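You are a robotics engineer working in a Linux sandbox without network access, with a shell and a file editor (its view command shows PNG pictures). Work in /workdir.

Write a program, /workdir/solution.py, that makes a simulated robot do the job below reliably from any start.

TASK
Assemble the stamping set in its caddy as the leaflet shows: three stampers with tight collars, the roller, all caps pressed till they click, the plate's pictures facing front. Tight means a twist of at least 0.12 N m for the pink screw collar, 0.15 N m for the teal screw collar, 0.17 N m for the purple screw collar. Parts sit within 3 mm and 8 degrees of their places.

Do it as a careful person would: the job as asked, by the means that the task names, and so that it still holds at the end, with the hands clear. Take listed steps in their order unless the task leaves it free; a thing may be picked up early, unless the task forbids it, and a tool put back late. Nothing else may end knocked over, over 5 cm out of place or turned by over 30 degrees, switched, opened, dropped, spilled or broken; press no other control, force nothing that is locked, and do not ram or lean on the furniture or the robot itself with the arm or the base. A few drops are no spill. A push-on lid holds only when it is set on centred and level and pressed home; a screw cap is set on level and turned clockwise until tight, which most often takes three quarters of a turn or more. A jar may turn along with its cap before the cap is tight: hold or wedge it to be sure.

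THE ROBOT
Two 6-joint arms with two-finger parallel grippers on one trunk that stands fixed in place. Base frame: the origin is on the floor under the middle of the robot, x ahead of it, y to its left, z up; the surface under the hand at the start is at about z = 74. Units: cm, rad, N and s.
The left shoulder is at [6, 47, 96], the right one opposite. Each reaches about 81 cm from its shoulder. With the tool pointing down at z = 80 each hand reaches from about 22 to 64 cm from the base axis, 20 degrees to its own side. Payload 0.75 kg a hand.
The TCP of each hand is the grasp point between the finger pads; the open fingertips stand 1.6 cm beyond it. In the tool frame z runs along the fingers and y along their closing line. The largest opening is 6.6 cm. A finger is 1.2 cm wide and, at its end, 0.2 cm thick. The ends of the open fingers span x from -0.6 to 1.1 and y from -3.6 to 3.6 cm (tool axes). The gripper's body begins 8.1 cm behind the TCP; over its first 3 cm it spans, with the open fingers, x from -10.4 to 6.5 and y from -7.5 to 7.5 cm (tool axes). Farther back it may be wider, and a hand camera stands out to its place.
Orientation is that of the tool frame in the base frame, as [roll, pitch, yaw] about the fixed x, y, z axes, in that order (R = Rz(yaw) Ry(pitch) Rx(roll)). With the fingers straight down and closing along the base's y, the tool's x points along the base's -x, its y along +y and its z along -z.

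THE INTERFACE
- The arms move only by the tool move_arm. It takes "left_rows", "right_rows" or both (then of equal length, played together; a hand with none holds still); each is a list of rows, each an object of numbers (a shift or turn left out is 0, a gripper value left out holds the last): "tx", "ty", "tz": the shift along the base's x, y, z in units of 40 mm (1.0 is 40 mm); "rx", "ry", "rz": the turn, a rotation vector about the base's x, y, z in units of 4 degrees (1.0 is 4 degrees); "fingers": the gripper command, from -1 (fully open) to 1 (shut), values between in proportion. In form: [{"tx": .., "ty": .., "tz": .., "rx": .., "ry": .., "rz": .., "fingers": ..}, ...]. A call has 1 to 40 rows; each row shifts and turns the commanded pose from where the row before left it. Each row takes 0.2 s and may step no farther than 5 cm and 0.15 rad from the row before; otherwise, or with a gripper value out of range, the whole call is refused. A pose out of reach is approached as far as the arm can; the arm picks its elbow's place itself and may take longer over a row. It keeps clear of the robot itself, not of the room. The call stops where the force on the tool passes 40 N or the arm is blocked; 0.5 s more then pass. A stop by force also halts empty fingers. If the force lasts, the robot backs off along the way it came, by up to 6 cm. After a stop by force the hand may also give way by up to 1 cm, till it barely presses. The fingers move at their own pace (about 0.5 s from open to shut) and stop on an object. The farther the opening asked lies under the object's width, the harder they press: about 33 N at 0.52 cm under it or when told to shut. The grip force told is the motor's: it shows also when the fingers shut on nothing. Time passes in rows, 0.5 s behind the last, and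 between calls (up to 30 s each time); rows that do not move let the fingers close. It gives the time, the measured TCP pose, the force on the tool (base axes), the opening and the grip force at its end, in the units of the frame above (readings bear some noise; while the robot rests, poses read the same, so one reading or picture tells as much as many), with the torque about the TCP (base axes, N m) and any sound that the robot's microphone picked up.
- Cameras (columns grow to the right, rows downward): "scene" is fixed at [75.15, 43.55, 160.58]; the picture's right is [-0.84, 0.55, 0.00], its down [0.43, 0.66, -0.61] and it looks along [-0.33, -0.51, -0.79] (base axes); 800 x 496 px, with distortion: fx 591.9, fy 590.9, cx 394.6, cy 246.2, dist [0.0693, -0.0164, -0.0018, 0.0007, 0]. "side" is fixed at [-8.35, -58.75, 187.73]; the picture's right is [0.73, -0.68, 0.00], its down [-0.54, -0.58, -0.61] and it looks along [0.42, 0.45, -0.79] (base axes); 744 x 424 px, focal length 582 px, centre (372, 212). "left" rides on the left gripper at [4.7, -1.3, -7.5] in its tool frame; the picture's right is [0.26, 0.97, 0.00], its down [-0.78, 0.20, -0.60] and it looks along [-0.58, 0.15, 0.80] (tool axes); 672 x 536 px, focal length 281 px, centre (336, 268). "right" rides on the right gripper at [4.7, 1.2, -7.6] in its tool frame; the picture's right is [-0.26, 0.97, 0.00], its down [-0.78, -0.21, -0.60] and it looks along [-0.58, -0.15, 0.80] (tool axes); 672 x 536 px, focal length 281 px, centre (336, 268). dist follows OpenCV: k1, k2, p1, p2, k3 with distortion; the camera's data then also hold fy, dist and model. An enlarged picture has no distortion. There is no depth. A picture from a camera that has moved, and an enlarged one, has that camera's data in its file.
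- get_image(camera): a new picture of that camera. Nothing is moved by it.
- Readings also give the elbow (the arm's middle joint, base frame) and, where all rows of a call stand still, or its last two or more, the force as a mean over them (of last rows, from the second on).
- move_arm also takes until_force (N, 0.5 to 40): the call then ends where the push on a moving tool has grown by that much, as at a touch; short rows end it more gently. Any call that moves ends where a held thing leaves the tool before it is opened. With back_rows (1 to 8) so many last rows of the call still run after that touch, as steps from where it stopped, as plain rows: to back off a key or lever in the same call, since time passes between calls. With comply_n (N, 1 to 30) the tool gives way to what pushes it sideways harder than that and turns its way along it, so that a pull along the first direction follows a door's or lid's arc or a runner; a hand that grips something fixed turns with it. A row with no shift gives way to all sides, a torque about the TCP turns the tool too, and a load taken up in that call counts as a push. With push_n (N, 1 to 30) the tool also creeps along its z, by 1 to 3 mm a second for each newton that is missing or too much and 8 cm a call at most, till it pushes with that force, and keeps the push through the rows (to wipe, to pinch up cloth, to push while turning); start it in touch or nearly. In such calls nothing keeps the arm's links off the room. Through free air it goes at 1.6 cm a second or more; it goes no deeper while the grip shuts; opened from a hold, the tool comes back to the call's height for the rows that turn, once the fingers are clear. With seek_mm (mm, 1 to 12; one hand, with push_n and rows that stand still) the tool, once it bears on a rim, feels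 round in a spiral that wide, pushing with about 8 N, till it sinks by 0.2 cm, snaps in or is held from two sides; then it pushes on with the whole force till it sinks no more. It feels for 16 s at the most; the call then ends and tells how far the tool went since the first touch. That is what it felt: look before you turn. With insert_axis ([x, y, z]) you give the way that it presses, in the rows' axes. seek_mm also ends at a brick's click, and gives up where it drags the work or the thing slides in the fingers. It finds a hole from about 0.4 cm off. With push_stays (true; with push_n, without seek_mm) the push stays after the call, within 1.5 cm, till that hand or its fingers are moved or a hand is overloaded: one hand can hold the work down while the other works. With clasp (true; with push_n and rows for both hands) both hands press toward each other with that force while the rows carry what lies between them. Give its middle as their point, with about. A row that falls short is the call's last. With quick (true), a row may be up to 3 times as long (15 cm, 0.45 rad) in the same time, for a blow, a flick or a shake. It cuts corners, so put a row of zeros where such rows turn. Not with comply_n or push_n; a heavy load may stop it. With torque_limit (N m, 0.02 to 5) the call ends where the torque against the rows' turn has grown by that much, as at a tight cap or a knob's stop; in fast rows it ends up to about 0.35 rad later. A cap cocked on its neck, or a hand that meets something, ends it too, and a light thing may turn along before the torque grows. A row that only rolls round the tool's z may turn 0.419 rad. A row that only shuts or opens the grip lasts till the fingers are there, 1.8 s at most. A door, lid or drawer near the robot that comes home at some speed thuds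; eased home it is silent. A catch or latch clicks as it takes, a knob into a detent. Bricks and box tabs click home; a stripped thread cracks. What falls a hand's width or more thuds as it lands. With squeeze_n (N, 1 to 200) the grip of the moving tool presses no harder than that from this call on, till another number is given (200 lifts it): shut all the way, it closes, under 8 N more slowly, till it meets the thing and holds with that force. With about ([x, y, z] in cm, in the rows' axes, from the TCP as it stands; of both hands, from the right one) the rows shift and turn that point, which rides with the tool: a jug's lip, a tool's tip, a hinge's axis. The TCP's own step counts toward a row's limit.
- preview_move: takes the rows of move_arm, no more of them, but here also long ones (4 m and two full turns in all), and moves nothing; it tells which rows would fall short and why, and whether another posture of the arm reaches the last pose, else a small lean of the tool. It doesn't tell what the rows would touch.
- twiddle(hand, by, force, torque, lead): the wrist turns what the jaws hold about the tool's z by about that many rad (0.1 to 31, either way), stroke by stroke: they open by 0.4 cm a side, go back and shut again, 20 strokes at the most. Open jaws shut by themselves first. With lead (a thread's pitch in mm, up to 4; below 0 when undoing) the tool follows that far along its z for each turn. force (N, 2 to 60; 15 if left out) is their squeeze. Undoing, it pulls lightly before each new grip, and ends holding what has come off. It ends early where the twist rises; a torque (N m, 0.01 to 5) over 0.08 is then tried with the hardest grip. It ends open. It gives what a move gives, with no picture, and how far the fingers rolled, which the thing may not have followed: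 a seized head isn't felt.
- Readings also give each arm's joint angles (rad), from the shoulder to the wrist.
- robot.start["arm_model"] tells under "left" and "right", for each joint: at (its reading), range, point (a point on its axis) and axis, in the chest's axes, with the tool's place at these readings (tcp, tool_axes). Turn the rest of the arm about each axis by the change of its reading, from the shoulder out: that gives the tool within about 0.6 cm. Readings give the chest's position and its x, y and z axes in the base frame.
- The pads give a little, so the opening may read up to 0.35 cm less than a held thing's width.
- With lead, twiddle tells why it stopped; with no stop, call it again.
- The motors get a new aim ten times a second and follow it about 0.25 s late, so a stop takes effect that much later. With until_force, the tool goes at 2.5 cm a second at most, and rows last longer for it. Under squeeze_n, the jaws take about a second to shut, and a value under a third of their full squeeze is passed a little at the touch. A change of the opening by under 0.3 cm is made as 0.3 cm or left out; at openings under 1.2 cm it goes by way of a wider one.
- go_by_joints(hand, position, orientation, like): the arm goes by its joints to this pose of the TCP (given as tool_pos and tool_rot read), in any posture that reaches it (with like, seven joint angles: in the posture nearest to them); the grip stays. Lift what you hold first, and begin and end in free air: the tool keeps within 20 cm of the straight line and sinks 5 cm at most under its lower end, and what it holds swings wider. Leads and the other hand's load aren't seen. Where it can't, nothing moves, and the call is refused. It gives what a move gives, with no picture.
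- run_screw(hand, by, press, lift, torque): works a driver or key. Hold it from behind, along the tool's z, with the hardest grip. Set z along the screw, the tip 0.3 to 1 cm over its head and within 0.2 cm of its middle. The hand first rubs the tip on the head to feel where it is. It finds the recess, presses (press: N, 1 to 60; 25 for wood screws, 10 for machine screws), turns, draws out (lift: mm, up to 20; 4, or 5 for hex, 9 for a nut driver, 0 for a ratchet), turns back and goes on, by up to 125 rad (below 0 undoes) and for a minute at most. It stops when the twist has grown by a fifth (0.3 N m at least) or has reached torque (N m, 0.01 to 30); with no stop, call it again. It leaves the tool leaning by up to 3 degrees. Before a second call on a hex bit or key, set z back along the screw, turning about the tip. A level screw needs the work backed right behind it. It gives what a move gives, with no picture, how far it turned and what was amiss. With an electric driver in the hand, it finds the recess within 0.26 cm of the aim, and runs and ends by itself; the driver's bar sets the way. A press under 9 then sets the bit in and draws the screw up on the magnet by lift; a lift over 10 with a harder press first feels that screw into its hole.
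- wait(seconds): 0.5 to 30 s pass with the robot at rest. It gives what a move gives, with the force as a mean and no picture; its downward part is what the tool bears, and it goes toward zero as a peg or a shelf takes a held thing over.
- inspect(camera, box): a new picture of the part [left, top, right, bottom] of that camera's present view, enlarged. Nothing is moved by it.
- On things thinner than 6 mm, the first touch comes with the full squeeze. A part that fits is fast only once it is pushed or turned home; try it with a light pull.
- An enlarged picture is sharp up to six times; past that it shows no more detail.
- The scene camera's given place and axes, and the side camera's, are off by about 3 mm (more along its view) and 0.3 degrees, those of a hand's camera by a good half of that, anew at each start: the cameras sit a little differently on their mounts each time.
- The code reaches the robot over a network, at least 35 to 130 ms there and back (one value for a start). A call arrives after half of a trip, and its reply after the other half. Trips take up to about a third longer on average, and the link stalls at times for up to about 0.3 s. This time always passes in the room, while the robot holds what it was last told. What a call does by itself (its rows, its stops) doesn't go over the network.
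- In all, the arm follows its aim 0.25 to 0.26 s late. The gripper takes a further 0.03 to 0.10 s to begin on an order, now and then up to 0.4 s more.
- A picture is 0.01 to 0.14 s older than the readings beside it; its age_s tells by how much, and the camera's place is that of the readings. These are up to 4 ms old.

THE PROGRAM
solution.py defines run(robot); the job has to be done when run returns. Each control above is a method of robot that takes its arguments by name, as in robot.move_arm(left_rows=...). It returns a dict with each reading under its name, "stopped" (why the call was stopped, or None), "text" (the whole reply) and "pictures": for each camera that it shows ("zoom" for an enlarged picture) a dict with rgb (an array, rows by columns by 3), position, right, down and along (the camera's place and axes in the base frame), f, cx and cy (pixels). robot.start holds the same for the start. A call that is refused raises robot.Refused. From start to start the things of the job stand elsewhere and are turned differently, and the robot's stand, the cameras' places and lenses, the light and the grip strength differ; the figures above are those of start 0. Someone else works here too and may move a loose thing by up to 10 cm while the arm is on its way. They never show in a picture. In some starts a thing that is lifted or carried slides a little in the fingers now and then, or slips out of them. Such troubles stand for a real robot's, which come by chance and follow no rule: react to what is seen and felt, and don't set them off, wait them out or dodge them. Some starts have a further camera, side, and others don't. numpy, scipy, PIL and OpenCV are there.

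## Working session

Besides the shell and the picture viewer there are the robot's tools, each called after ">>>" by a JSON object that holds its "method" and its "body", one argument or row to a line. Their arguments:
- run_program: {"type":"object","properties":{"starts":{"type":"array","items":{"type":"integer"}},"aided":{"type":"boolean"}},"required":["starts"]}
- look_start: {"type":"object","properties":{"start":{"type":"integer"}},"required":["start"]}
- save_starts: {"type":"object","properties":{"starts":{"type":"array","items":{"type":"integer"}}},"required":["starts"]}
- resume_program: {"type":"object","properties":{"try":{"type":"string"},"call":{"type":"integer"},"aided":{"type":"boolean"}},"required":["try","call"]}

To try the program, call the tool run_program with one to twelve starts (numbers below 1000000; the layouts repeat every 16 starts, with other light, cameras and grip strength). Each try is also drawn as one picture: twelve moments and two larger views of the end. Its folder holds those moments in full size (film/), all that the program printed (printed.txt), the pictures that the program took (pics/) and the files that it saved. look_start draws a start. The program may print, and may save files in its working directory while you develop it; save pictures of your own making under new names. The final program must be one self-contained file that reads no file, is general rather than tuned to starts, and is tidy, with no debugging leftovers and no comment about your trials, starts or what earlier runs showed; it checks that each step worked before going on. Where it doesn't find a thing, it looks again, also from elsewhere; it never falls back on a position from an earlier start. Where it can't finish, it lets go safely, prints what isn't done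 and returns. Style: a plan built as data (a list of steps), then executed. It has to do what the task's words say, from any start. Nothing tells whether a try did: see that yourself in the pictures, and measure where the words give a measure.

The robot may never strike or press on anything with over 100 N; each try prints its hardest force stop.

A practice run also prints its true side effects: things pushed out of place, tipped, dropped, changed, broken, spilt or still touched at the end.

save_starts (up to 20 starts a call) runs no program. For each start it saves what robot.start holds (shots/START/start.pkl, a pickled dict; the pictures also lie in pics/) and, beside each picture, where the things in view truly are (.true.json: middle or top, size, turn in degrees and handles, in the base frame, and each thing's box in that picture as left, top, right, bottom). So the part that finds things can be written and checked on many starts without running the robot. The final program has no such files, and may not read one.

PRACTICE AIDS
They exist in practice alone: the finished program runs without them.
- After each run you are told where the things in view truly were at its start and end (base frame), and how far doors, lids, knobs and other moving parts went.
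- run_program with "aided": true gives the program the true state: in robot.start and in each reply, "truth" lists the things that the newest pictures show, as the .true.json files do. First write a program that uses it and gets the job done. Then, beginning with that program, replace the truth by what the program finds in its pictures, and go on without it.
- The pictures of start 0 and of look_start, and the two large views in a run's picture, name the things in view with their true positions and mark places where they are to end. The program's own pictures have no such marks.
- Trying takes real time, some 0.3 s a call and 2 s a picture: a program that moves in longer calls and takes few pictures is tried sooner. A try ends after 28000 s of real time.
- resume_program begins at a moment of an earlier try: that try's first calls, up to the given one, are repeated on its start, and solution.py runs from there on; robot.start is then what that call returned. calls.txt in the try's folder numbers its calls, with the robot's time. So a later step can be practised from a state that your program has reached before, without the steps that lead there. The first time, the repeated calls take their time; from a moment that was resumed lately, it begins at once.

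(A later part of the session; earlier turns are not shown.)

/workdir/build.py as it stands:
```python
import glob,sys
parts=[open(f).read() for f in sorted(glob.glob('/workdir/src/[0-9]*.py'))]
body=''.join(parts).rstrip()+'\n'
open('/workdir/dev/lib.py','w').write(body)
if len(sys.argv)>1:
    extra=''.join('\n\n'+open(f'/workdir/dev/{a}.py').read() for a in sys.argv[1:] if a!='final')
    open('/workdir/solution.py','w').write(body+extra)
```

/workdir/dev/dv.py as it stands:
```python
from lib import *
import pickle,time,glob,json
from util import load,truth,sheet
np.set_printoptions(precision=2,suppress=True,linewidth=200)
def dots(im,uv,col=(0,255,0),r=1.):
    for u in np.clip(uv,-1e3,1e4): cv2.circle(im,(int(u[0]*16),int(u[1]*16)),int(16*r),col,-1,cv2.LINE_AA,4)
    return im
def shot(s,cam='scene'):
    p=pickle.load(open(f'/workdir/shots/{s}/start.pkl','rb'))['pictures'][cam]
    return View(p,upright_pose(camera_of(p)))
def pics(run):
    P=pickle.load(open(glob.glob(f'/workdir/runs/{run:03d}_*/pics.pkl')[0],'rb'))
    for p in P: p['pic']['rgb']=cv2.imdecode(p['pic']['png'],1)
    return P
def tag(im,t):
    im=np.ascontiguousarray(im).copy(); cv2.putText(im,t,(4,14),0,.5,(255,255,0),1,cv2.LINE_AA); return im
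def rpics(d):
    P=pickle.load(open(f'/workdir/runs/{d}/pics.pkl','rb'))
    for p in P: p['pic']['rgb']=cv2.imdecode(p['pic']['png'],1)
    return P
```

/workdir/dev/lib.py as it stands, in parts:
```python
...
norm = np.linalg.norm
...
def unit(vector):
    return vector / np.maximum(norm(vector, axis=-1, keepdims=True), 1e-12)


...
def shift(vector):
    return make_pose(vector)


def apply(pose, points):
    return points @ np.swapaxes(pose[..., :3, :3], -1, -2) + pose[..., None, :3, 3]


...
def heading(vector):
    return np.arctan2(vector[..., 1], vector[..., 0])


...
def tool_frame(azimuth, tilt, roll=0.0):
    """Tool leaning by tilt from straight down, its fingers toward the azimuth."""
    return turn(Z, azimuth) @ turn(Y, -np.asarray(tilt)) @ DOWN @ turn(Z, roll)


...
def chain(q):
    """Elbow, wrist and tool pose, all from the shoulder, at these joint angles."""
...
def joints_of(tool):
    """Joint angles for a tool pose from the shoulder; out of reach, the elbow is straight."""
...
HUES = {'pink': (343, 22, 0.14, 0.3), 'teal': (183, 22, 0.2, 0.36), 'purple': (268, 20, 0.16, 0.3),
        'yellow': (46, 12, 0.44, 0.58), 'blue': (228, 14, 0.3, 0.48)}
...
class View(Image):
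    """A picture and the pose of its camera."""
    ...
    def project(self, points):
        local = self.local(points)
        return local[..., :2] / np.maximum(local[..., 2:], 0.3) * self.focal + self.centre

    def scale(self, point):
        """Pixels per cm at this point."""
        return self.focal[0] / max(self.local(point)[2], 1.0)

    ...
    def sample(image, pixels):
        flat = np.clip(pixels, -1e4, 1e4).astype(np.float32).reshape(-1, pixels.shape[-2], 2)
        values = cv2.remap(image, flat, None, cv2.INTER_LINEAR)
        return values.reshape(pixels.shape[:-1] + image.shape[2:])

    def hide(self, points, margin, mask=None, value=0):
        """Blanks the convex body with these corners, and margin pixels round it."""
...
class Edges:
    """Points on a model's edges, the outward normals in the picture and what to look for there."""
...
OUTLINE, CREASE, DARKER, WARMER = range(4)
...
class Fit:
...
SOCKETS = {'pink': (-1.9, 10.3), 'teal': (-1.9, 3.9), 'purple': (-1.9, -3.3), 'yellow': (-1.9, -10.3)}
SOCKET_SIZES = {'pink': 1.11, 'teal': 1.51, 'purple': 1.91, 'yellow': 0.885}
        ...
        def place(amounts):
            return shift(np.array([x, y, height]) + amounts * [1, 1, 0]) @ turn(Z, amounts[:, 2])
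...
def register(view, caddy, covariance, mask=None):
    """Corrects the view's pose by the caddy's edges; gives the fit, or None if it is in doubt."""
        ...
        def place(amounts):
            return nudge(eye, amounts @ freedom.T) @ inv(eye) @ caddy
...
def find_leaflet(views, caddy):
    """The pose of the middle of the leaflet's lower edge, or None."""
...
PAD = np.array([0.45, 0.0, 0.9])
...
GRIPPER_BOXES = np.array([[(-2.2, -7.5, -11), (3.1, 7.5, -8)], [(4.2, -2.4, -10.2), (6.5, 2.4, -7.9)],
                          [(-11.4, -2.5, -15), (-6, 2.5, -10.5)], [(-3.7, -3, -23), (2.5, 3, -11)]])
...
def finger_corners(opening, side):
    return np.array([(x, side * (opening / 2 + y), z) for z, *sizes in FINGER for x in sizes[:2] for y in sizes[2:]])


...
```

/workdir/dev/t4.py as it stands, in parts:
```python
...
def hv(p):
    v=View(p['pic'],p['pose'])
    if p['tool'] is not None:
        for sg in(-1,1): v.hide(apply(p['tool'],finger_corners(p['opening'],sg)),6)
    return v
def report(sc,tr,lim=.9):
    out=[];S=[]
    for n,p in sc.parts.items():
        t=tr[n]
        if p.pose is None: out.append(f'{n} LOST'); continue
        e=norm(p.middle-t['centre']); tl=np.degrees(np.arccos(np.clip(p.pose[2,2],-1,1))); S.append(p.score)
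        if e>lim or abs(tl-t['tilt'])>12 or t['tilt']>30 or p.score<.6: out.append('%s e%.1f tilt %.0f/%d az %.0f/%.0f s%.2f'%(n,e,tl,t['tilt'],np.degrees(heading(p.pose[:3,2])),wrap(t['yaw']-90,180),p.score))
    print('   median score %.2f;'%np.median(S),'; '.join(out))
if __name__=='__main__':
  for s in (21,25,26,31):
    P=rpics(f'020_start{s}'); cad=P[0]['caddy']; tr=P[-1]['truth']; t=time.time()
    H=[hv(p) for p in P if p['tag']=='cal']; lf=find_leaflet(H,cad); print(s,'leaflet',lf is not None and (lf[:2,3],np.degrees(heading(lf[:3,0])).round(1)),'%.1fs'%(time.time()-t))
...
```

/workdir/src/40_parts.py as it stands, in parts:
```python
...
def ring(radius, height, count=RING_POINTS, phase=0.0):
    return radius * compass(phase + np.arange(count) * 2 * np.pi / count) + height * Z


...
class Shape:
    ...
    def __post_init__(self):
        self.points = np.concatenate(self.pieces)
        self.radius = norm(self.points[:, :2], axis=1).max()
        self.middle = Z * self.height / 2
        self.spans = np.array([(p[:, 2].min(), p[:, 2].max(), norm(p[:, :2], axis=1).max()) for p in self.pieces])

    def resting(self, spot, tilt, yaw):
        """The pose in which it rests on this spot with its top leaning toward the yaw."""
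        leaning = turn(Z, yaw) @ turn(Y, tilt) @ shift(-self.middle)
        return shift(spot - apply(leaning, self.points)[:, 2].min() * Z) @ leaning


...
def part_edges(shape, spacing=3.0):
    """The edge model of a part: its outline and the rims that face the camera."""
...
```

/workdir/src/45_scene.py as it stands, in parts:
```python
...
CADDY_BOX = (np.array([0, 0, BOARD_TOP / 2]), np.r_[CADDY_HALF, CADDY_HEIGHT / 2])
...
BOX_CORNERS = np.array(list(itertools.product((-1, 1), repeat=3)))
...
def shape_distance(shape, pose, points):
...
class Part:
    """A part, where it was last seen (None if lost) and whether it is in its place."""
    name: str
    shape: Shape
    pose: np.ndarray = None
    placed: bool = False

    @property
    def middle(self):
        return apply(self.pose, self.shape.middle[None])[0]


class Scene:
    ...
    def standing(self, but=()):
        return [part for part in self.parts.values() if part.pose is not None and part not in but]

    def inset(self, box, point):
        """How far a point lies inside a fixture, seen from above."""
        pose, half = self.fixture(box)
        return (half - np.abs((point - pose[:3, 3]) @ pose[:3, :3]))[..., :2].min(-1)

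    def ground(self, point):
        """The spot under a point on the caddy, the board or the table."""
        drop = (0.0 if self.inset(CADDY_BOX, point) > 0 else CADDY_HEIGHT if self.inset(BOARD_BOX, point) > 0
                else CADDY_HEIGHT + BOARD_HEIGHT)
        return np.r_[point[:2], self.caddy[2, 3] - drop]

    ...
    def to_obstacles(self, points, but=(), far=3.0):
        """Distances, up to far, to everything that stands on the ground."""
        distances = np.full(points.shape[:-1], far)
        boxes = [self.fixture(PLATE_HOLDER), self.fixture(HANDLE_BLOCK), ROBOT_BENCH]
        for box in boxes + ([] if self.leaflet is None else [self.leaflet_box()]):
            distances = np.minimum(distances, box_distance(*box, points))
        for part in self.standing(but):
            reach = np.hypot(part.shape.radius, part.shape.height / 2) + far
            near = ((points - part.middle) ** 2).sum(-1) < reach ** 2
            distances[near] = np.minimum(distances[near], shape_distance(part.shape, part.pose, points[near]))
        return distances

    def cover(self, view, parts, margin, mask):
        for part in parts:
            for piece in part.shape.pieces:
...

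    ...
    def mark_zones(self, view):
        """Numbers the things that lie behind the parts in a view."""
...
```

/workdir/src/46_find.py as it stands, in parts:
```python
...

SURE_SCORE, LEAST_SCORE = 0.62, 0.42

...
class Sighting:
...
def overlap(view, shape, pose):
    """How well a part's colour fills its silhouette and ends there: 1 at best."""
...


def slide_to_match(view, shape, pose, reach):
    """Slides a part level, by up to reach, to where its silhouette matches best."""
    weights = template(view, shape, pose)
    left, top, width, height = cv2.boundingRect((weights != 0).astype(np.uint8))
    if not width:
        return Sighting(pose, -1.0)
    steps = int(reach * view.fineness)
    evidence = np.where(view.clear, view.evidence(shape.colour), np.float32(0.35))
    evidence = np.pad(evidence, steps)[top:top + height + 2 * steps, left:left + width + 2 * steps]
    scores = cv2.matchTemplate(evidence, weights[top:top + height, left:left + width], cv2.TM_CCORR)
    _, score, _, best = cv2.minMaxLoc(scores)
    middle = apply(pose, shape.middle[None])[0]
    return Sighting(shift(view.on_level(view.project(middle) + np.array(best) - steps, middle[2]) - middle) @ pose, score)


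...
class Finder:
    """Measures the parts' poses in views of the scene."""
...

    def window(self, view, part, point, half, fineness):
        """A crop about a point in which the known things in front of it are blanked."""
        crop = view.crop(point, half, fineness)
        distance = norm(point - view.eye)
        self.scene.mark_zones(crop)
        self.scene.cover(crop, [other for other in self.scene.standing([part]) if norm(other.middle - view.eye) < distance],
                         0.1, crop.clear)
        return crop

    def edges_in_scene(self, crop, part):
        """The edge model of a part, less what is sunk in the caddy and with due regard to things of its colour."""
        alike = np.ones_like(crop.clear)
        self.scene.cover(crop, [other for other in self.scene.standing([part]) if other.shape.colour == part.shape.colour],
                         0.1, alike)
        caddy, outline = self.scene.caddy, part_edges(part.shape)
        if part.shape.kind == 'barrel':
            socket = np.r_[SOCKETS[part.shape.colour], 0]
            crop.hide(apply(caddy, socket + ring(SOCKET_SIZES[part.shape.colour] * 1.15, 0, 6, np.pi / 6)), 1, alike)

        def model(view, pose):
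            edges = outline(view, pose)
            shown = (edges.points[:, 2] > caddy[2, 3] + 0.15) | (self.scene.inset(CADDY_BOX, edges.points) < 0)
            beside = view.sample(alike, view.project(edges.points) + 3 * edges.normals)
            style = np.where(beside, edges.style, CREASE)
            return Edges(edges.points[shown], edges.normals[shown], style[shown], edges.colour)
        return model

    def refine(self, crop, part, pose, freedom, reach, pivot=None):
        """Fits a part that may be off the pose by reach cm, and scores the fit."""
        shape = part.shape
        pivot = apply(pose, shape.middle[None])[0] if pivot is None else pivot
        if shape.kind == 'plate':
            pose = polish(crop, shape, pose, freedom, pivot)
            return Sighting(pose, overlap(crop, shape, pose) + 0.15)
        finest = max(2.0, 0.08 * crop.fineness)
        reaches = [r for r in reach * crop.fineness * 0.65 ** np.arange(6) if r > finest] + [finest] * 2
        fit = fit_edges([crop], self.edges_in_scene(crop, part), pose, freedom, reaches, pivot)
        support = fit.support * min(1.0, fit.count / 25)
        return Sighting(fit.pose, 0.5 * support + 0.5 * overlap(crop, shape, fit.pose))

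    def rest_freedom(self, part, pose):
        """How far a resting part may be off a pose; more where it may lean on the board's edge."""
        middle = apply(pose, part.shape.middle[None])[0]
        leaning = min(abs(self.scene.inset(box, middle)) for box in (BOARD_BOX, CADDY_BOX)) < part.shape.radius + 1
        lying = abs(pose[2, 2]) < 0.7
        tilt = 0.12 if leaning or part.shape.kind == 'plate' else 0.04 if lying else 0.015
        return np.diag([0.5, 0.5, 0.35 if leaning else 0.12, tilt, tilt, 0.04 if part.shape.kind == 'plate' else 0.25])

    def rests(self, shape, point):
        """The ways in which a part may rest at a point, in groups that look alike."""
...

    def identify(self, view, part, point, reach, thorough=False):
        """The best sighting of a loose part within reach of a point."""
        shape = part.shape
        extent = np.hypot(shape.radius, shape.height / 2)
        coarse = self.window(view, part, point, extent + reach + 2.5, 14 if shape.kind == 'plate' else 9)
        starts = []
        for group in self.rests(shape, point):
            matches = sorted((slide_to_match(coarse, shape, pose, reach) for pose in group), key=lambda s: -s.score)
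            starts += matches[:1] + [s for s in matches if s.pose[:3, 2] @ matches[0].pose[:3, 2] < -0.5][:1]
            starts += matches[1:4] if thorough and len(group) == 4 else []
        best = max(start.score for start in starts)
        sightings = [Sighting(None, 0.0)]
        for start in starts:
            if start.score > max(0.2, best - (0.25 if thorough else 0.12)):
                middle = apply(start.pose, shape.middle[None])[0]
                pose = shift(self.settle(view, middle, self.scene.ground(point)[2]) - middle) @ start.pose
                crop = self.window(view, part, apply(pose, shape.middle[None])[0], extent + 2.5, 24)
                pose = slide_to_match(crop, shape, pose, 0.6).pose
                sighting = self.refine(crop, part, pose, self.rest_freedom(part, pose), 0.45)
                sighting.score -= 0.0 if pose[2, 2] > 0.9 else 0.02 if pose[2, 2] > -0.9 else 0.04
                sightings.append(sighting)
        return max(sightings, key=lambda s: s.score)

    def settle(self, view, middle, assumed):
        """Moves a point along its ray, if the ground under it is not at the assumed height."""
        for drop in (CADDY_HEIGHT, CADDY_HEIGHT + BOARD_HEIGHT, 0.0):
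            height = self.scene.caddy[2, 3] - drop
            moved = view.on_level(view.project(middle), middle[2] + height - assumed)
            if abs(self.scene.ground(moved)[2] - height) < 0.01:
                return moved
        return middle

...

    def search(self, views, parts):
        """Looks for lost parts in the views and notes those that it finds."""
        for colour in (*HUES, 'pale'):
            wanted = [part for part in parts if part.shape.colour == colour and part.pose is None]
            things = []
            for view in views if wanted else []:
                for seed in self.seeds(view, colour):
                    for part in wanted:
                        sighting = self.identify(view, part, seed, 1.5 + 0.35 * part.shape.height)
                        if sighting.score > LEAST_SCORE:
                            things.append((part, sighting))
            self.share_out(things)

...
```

```bash
cd /workdir && python - <<'EOF'
p='src/46_find.py'; s=open(p).read()
a=s.index('    def window(self'); b=s.index('    def refine(self')
s=s[:a]+'''    def window(self, view, part, point, half, fineness):
        """A crop about a point in which the known things in front of it are blanked."""
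        crop = view.crop(point, half, fineness)
        self.scene.mark_zones(crop)
        in_front = [other for other in self.scene.standing([part])
                    if norm(other.middle - view.eye) < norm(point - view.eye) and norm((other.middle - point)[:2]) > 1.5]
        self.scene.cover(crop, in_front, 0.1, crop.clear)
        return crop

    def close_window(self, view, part, pose):
        shape = part.shape
        return self.window(view, part, shape.middle_at(pose), shape.extent + 2.5, 24)

    def edges_in_scene(self, crop, part):
        """The edge model of a part, less what is hidden and with due regard to things of its colour."""
        alike, others = np.ones_like(crop.clear), self.scene.standing([part])
        self.scene.cover(crop, [other for other in others if other.shape.colour == part.shape.colour], 0.1, alike)
        caddy, outline = self.scene.caddy, part_edges(part.shape)
        if part.shape.kind == 'barrel':
            socket = np.r_[SOCKETS[part.shape.colour], 0]
            crop.hide(apply(caddy, socket + ring(SOCKET_SIZES[part.shape.colour] * 1.15, 0, 6, np.pi / 6)), 1, alike)

        def model(view, pose):
            edges = outline(view, pose)
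            shown = (edges.points[:, 2] > caddy[2, 3] + 0.15) | (self.scene.inset(CADDY_BOX, edges.points) < 0)
            rays = edges.points[:, None] + unit(view.eye - edges.points)[:, None] * np.arange(0.15, 8, 0.3)[:, None]
            for other in others:
                if norm((other.middle - part.shape.middle_at(pose))[:2]) < 2:
                    shown &= shape_distance(other.shape, other.pose, rays).min(1) > 0.04
            beside = view.sample(alike, view.project(edges.points) + 3 * edges.normals)
            style = np.where(beside, edges.style, CREASE)
            return Edges(edges.points[shown], edges.normals[shown], style[shown], edges.colour)
        return model

'''+s[b:]
s=s.replace('''    pose: np.ndarray
    score: float
''','''    """A fitted pose, how well it explains the picture in all, and the share of its edges that showed."""
    pose: np.ndarray
    score: float
    support: float = 0.0
''')
s=s.replace("SURE_SCORE, LEAST_SCORE = 0.62, 0.42","SURE_SCORE, FAIR_SCORE, LEAST_SCORE = 0.75, 0.58, 0.42")
s=s.replace("middle = apply(pose, shape.middle[None])[0]\n    return Sighting(shift","middle = shape.middle_at(pose)\n    return Sighting(shift")
s=s.replace("pivot = apply(pose, shape.middle[None])[0] if pivot","pivot = shape.middle_at(pose) if pivot")
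s=s.replace('''            return Sighting(pose, overlap(crop, shape, pose) + 0.15)''','''            score = overlap(crop, shape, pose) + 0.15
            return Sighting(pose, score, score)''')
s=s.replace("0.5 * overlap(crop, shape, fit.pose))","0.5 * overlap(crop, shape, fit.pose), support)")
s=s.replace("middle = apply(pose, part.shape.middle[None])[0]\n        leaning","middle = part.shape.middle_at(pose)\n        leaning")
a=s.index('    def identify(self'); b=s.index('    def settle(self')
s=s[:a]+'''    def fit_resting(self, view, part, pose, reach):
        """Fits a loose part near a pose; one that is not upright has to fit the better."""
        crop = self.close_window(view, part, pose)
        pose = slide_to_match(crop, part.shape, pose, reach).pose
        sighting = self.refine(crop, part, pose, self.rest_freedom(part, pose), 0.45)
        sighting.score -= 0.0 if pose[2, 2] > 0.9 else 0.03 if pose[2, 2] > -0.9 else 0.08
        return sighting

    def identify(self, view, part, point, reach, thorough=False):
        """The best sighting of a loose part within reach of a point."""
        shape = part.shape
        coarse = self.window(view, part, point, shape.extent + reach + 2.5, 14 if shape.kind == 'plate' else 9)
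        starts = []
        for group in self.rests(shape, point):
            matches = sorted((slide_to_match(coarse, shape, pose, reach) for pose in group), key=lambda s: -s.score)
            starts += matches[:1] + [s for s in matches if s.pose[:3, 2] @ matches[0].pose[:3, 2] < -0.5][:1]
            starts += matches[1:4] if thorough and len(group) == 4 else []
        least = max(0.2, max(start.score for start in starts) - (0.3 if thorough else 0.15))
        sightings = [Sighting(None, 0.0)]
        for start in starts:
            if start.score > least:
                middle = shape.middle_at(start.pose)
                pose = shift(self.settle(view, middle, self.scene.ground(point)[2]) - middle) @ start.pose
                sightings.append(self.fit_resting(view, part, pose, 0.6))
        return max(sightings, key=lambda s: s.score)

'''+s[b:]
a=s.index('    def search(self')
s=s[:a]+'''    def confirm(self, views, part, pose):
        """A sighting as the three views that show its place best judge it together."""
        points, middle = apply(pose, part.shape.points[::5]), part.shape.middle_at(pose)
        merits = [view.sample(view.clear, view.project(points)).mean() ** 6 * min(view.scale(middle), 25) for view in views]
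        best = [index for index in np.argsort(merits)[::-1][:3] if merits[index] >= min(5, max(merits))]
        sightings = sorted((self.fit_resting(views[index], part, pose, 0.8) for index in best), key=lambda s: -s.score)
        return Sighting(sightings[0].pose, np.average([s.score for s in sightings], weights=(3, 2, 1)[:len(best)]))

    def search(self, view_groups, parts):
        """Looks for lost parts; later groups of views are searched only for what is still in doubt."""
        views = [view for group in view_groups for view in group]
        for colour in (*HUES, 'pale'):
            options = {part: [] for part in parts if part.shape.colour == colour}
            for group in view_groups:
                options = {part: known for part, known in options.items() if part.pose is None or part.score < SURE_SCORE}
                for part in options:
                    part.pose = None
                seeds = [(view, seed) for view in group if options for seed in self.seeds(view, colour)]
                for part, known in options.items():
                    found = [self.identify(view, part, seed, 1.5 + 0.35 * part.shape.height) for view, seed in seeds]
                    for sighting in sorted(found, key=lambda s: -s.score)[:6]:
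                        if sighting.score > LEAST_SCORE and not any(part.shape.alike(sighting.pose, s.pose) for s in known):
                            known.append(self.confirm(views, part, sighting.pose))
                self.share_out(options)

    @staticmethod
    def share_out(options):
        """Gives each part one of its sightings at most, no two in one place, for the highest total score."""
        def total(choice):
            chosen = [(part.shape, sighting) for part, sighting in zip(options, choice) if sighting]
            if any(shape_distance(a, seen_a.pose, b.middle_at(seen_b.pose)) < 0.8
                   for (a, seen_a), (b, seen_b) in itertools.permutations(chosen, 2)):
                return -1.0
            return sum(sighting.score - LEAST_SCORE for _, sighting in chosen)

        shortlists = [[None] + sorted(known, key=lambda s: -s.score)[:4] for known in options.values()]
        for part, sighting in zip(options, max(itertools.product(*shortlists), key=total)):
            if sighting:
                part.pose, part.score = sighting.pose, sighting.score


'''
open(p,'w').write(s)

p='src/40_parts.py'; s=open(p).read()
s=s.replace('''        self.middle = Z * self.height / 2
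''','''        self.middle, self.extent = Z * self.height / 2, np.hypot(self.radius, self.height / 2)
''')
s=s.replace('''    def resting(self''','''    def middle_at(self, pose):
        return pose[..., :3, 3] + pose[..., :3, 2] * self.height / 2

    def alike(self, first, second):
        """Whether two poses are much the same."""
        return norm(self.middle_at(first) - self.middle_at(second)) < 1.5 and first[:3, 2] @ second[:3, 2] > 0.9

    def resting(self''')
open(p,'w').write(s)

p='src/45_scene.py'; s=open(p).read()
s=s.replace('''    """A part, where it was last seen (None if lost) and whether it is in its place."""
    name: str
    shape: Shape
    pose: np.ndarray = None
''','''    """A part, where it was last seen (None if lost) and how surely, and whether it is in its place."""
    name: str
    shape: Shape
    pose: np.ndarray = None
    score: float = 0.0
''')
s=s.replace("return apply(self.pose, self.shape.middle[None])[0]","return self.shape.middle_at(self.pose)")
s=s.replace('''            reach = np.hypot(part.shape.radius, part.shape.height / 2) + far
            near = ((points - part.middle) ** 2).sum(-1) < reach ** 2''','''            near = ((points - part.middle) ** 2).sum(-1) < (part.shape.extent + far) ** 2''')
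open(p,'w').write(s)
EOF
python build.py && cd dev && cat > t5.py <<'EOF'
from t4 import *
def parked_hulls():
    out=[]
    for sg in(1,-1):
        sh=np.array([6,47.*sg,96]); p=np.array([24,27.*sg,102]); T=shift(p)@tool_frame(heading(p-sh),0.)@shift(-PAD); q=joints_of(shift(-sh)@T)
        e,w,_=chain(q); J=sh+np.array([np.zeros(3),e,w])
        out+=[np.r_[a+5.5*BOX_CORNERS,b+5.5*BOX_CORNERS] for a,b in zip(J,J[1:])]
        out+=[apply(T,b.mean(0)+BOX_CORNERS*(b[1]-b[0]+2)/2) for b in GRIPPER_BOXES]+[apply(T,finger_corners(6.6,k)) for k in(-1,1)]
    return out
def views(P,cam):
    cad=P[0]['caddy']
    if cam=='hand': return [hv(p) for p in P if p['tag'] in('wide','cal')]
    if cam=='cal': return [hv(p) for p in P if p['tag'] in('cal',)]
    f=[p for p in P if p['tag']==cam]
    if not f: return []
    v=View(f[0]['pic'],f[0]['pose']); register(v,cad,np.diag(np.r_[[.4]*3,[.006]*3]**2)); V=[View(p['pic'],v.pose) for p in P if p['tag']==cam+' tile']
    for v in V:
        for h in parked_hulls(): v.hide(h,3)
    return V
if __name__=='__main__':
  for s in map(int,sys.argv[2:]):
    P=rpics(f'020_start{s}'); cad=P[0]['caddy']; tr=P[-1]['truth']; t=time.time()
    sc=Scene(cad); sc.leaflet=find_leaflet(views(P,'cal'),cad)
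    Finder(sc).search([views(P,c) for c in sys.argv[1].split(',')],list(sc.parts.values())); print(s,'%.1fs'%(time.time()-t),end=''); report(sc,tr)
EOF
export OMP_NUM_THREADS=1; (python t5.py scene,cal 21 25 > ../tmp/o1 2>&1 & python t5.py scene,cal 26 31 > ../tmp/o2 2>&1; wait); cat ../tmp/o1 ../tmp/o2; (python t5.py hand 21 25 > ../tmp/o1 2>&1 & python t5.py hand 26 31 > ../tmp/o2 2>&1; wait); cat ../tmp/o1 ../tmp/o2
```

```text
21 38.2s   median score 0.86; pink barrel e0.1 tilt 87/87 az 22/22 s0.88; teal barrel e0.3 tilt 90/87 az 171/0 s0.76; handle e0.3 tilt 80/80 az -2/21 s0.85
25 27.5s   median score 0.89; purple barrel e0.6 tilt 4/15 az 126/82 s0.54; handle e0.1 tilt 80/80 az -89/81 s0.83
26 45.6s   median score 0.81; teal barrel e0.2 tilt 87/87 az -16/-21 s0.80; purple barrel e0.3 tilt 89/87 az 97/-87 s0.75
31 29.0s   median score 0.84; teal jelly e0.2 tilt 99/99 az 86/-87 s0.53
21 50.2s   median score 0.87; pink barrel e0.1 tilt 88/87 az 21/22 s0.89; teal barrel e0.1 tilt 88/87 az -6/0 s0.81; handle e0.3 tilt 80/80 az -3/21 s0.91; plate e0.8 tilt 11/2 az 37/0 s0.51
25 49.6s   median score 0.80; teal jelly e0.1 tilt 98/0 az 114/17 s0.58; purple barrel LOST; handle e0.1 tilt 81/80 az -88/81 s0.72; plate e0.4 tilt 9/2 az 27/0 s0.51
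26 53.3s   median score 0.88; teal barrel e0.2 tilt 88/87 az -16/-21 s0.80; purple barrel e0.3 tilt 89/87 az 97/-87 s0.76; plate e0.8 tilt 11/2 az 37/0 s0.45
31 52.3s   median score 0.84; teal jelly LOST
```

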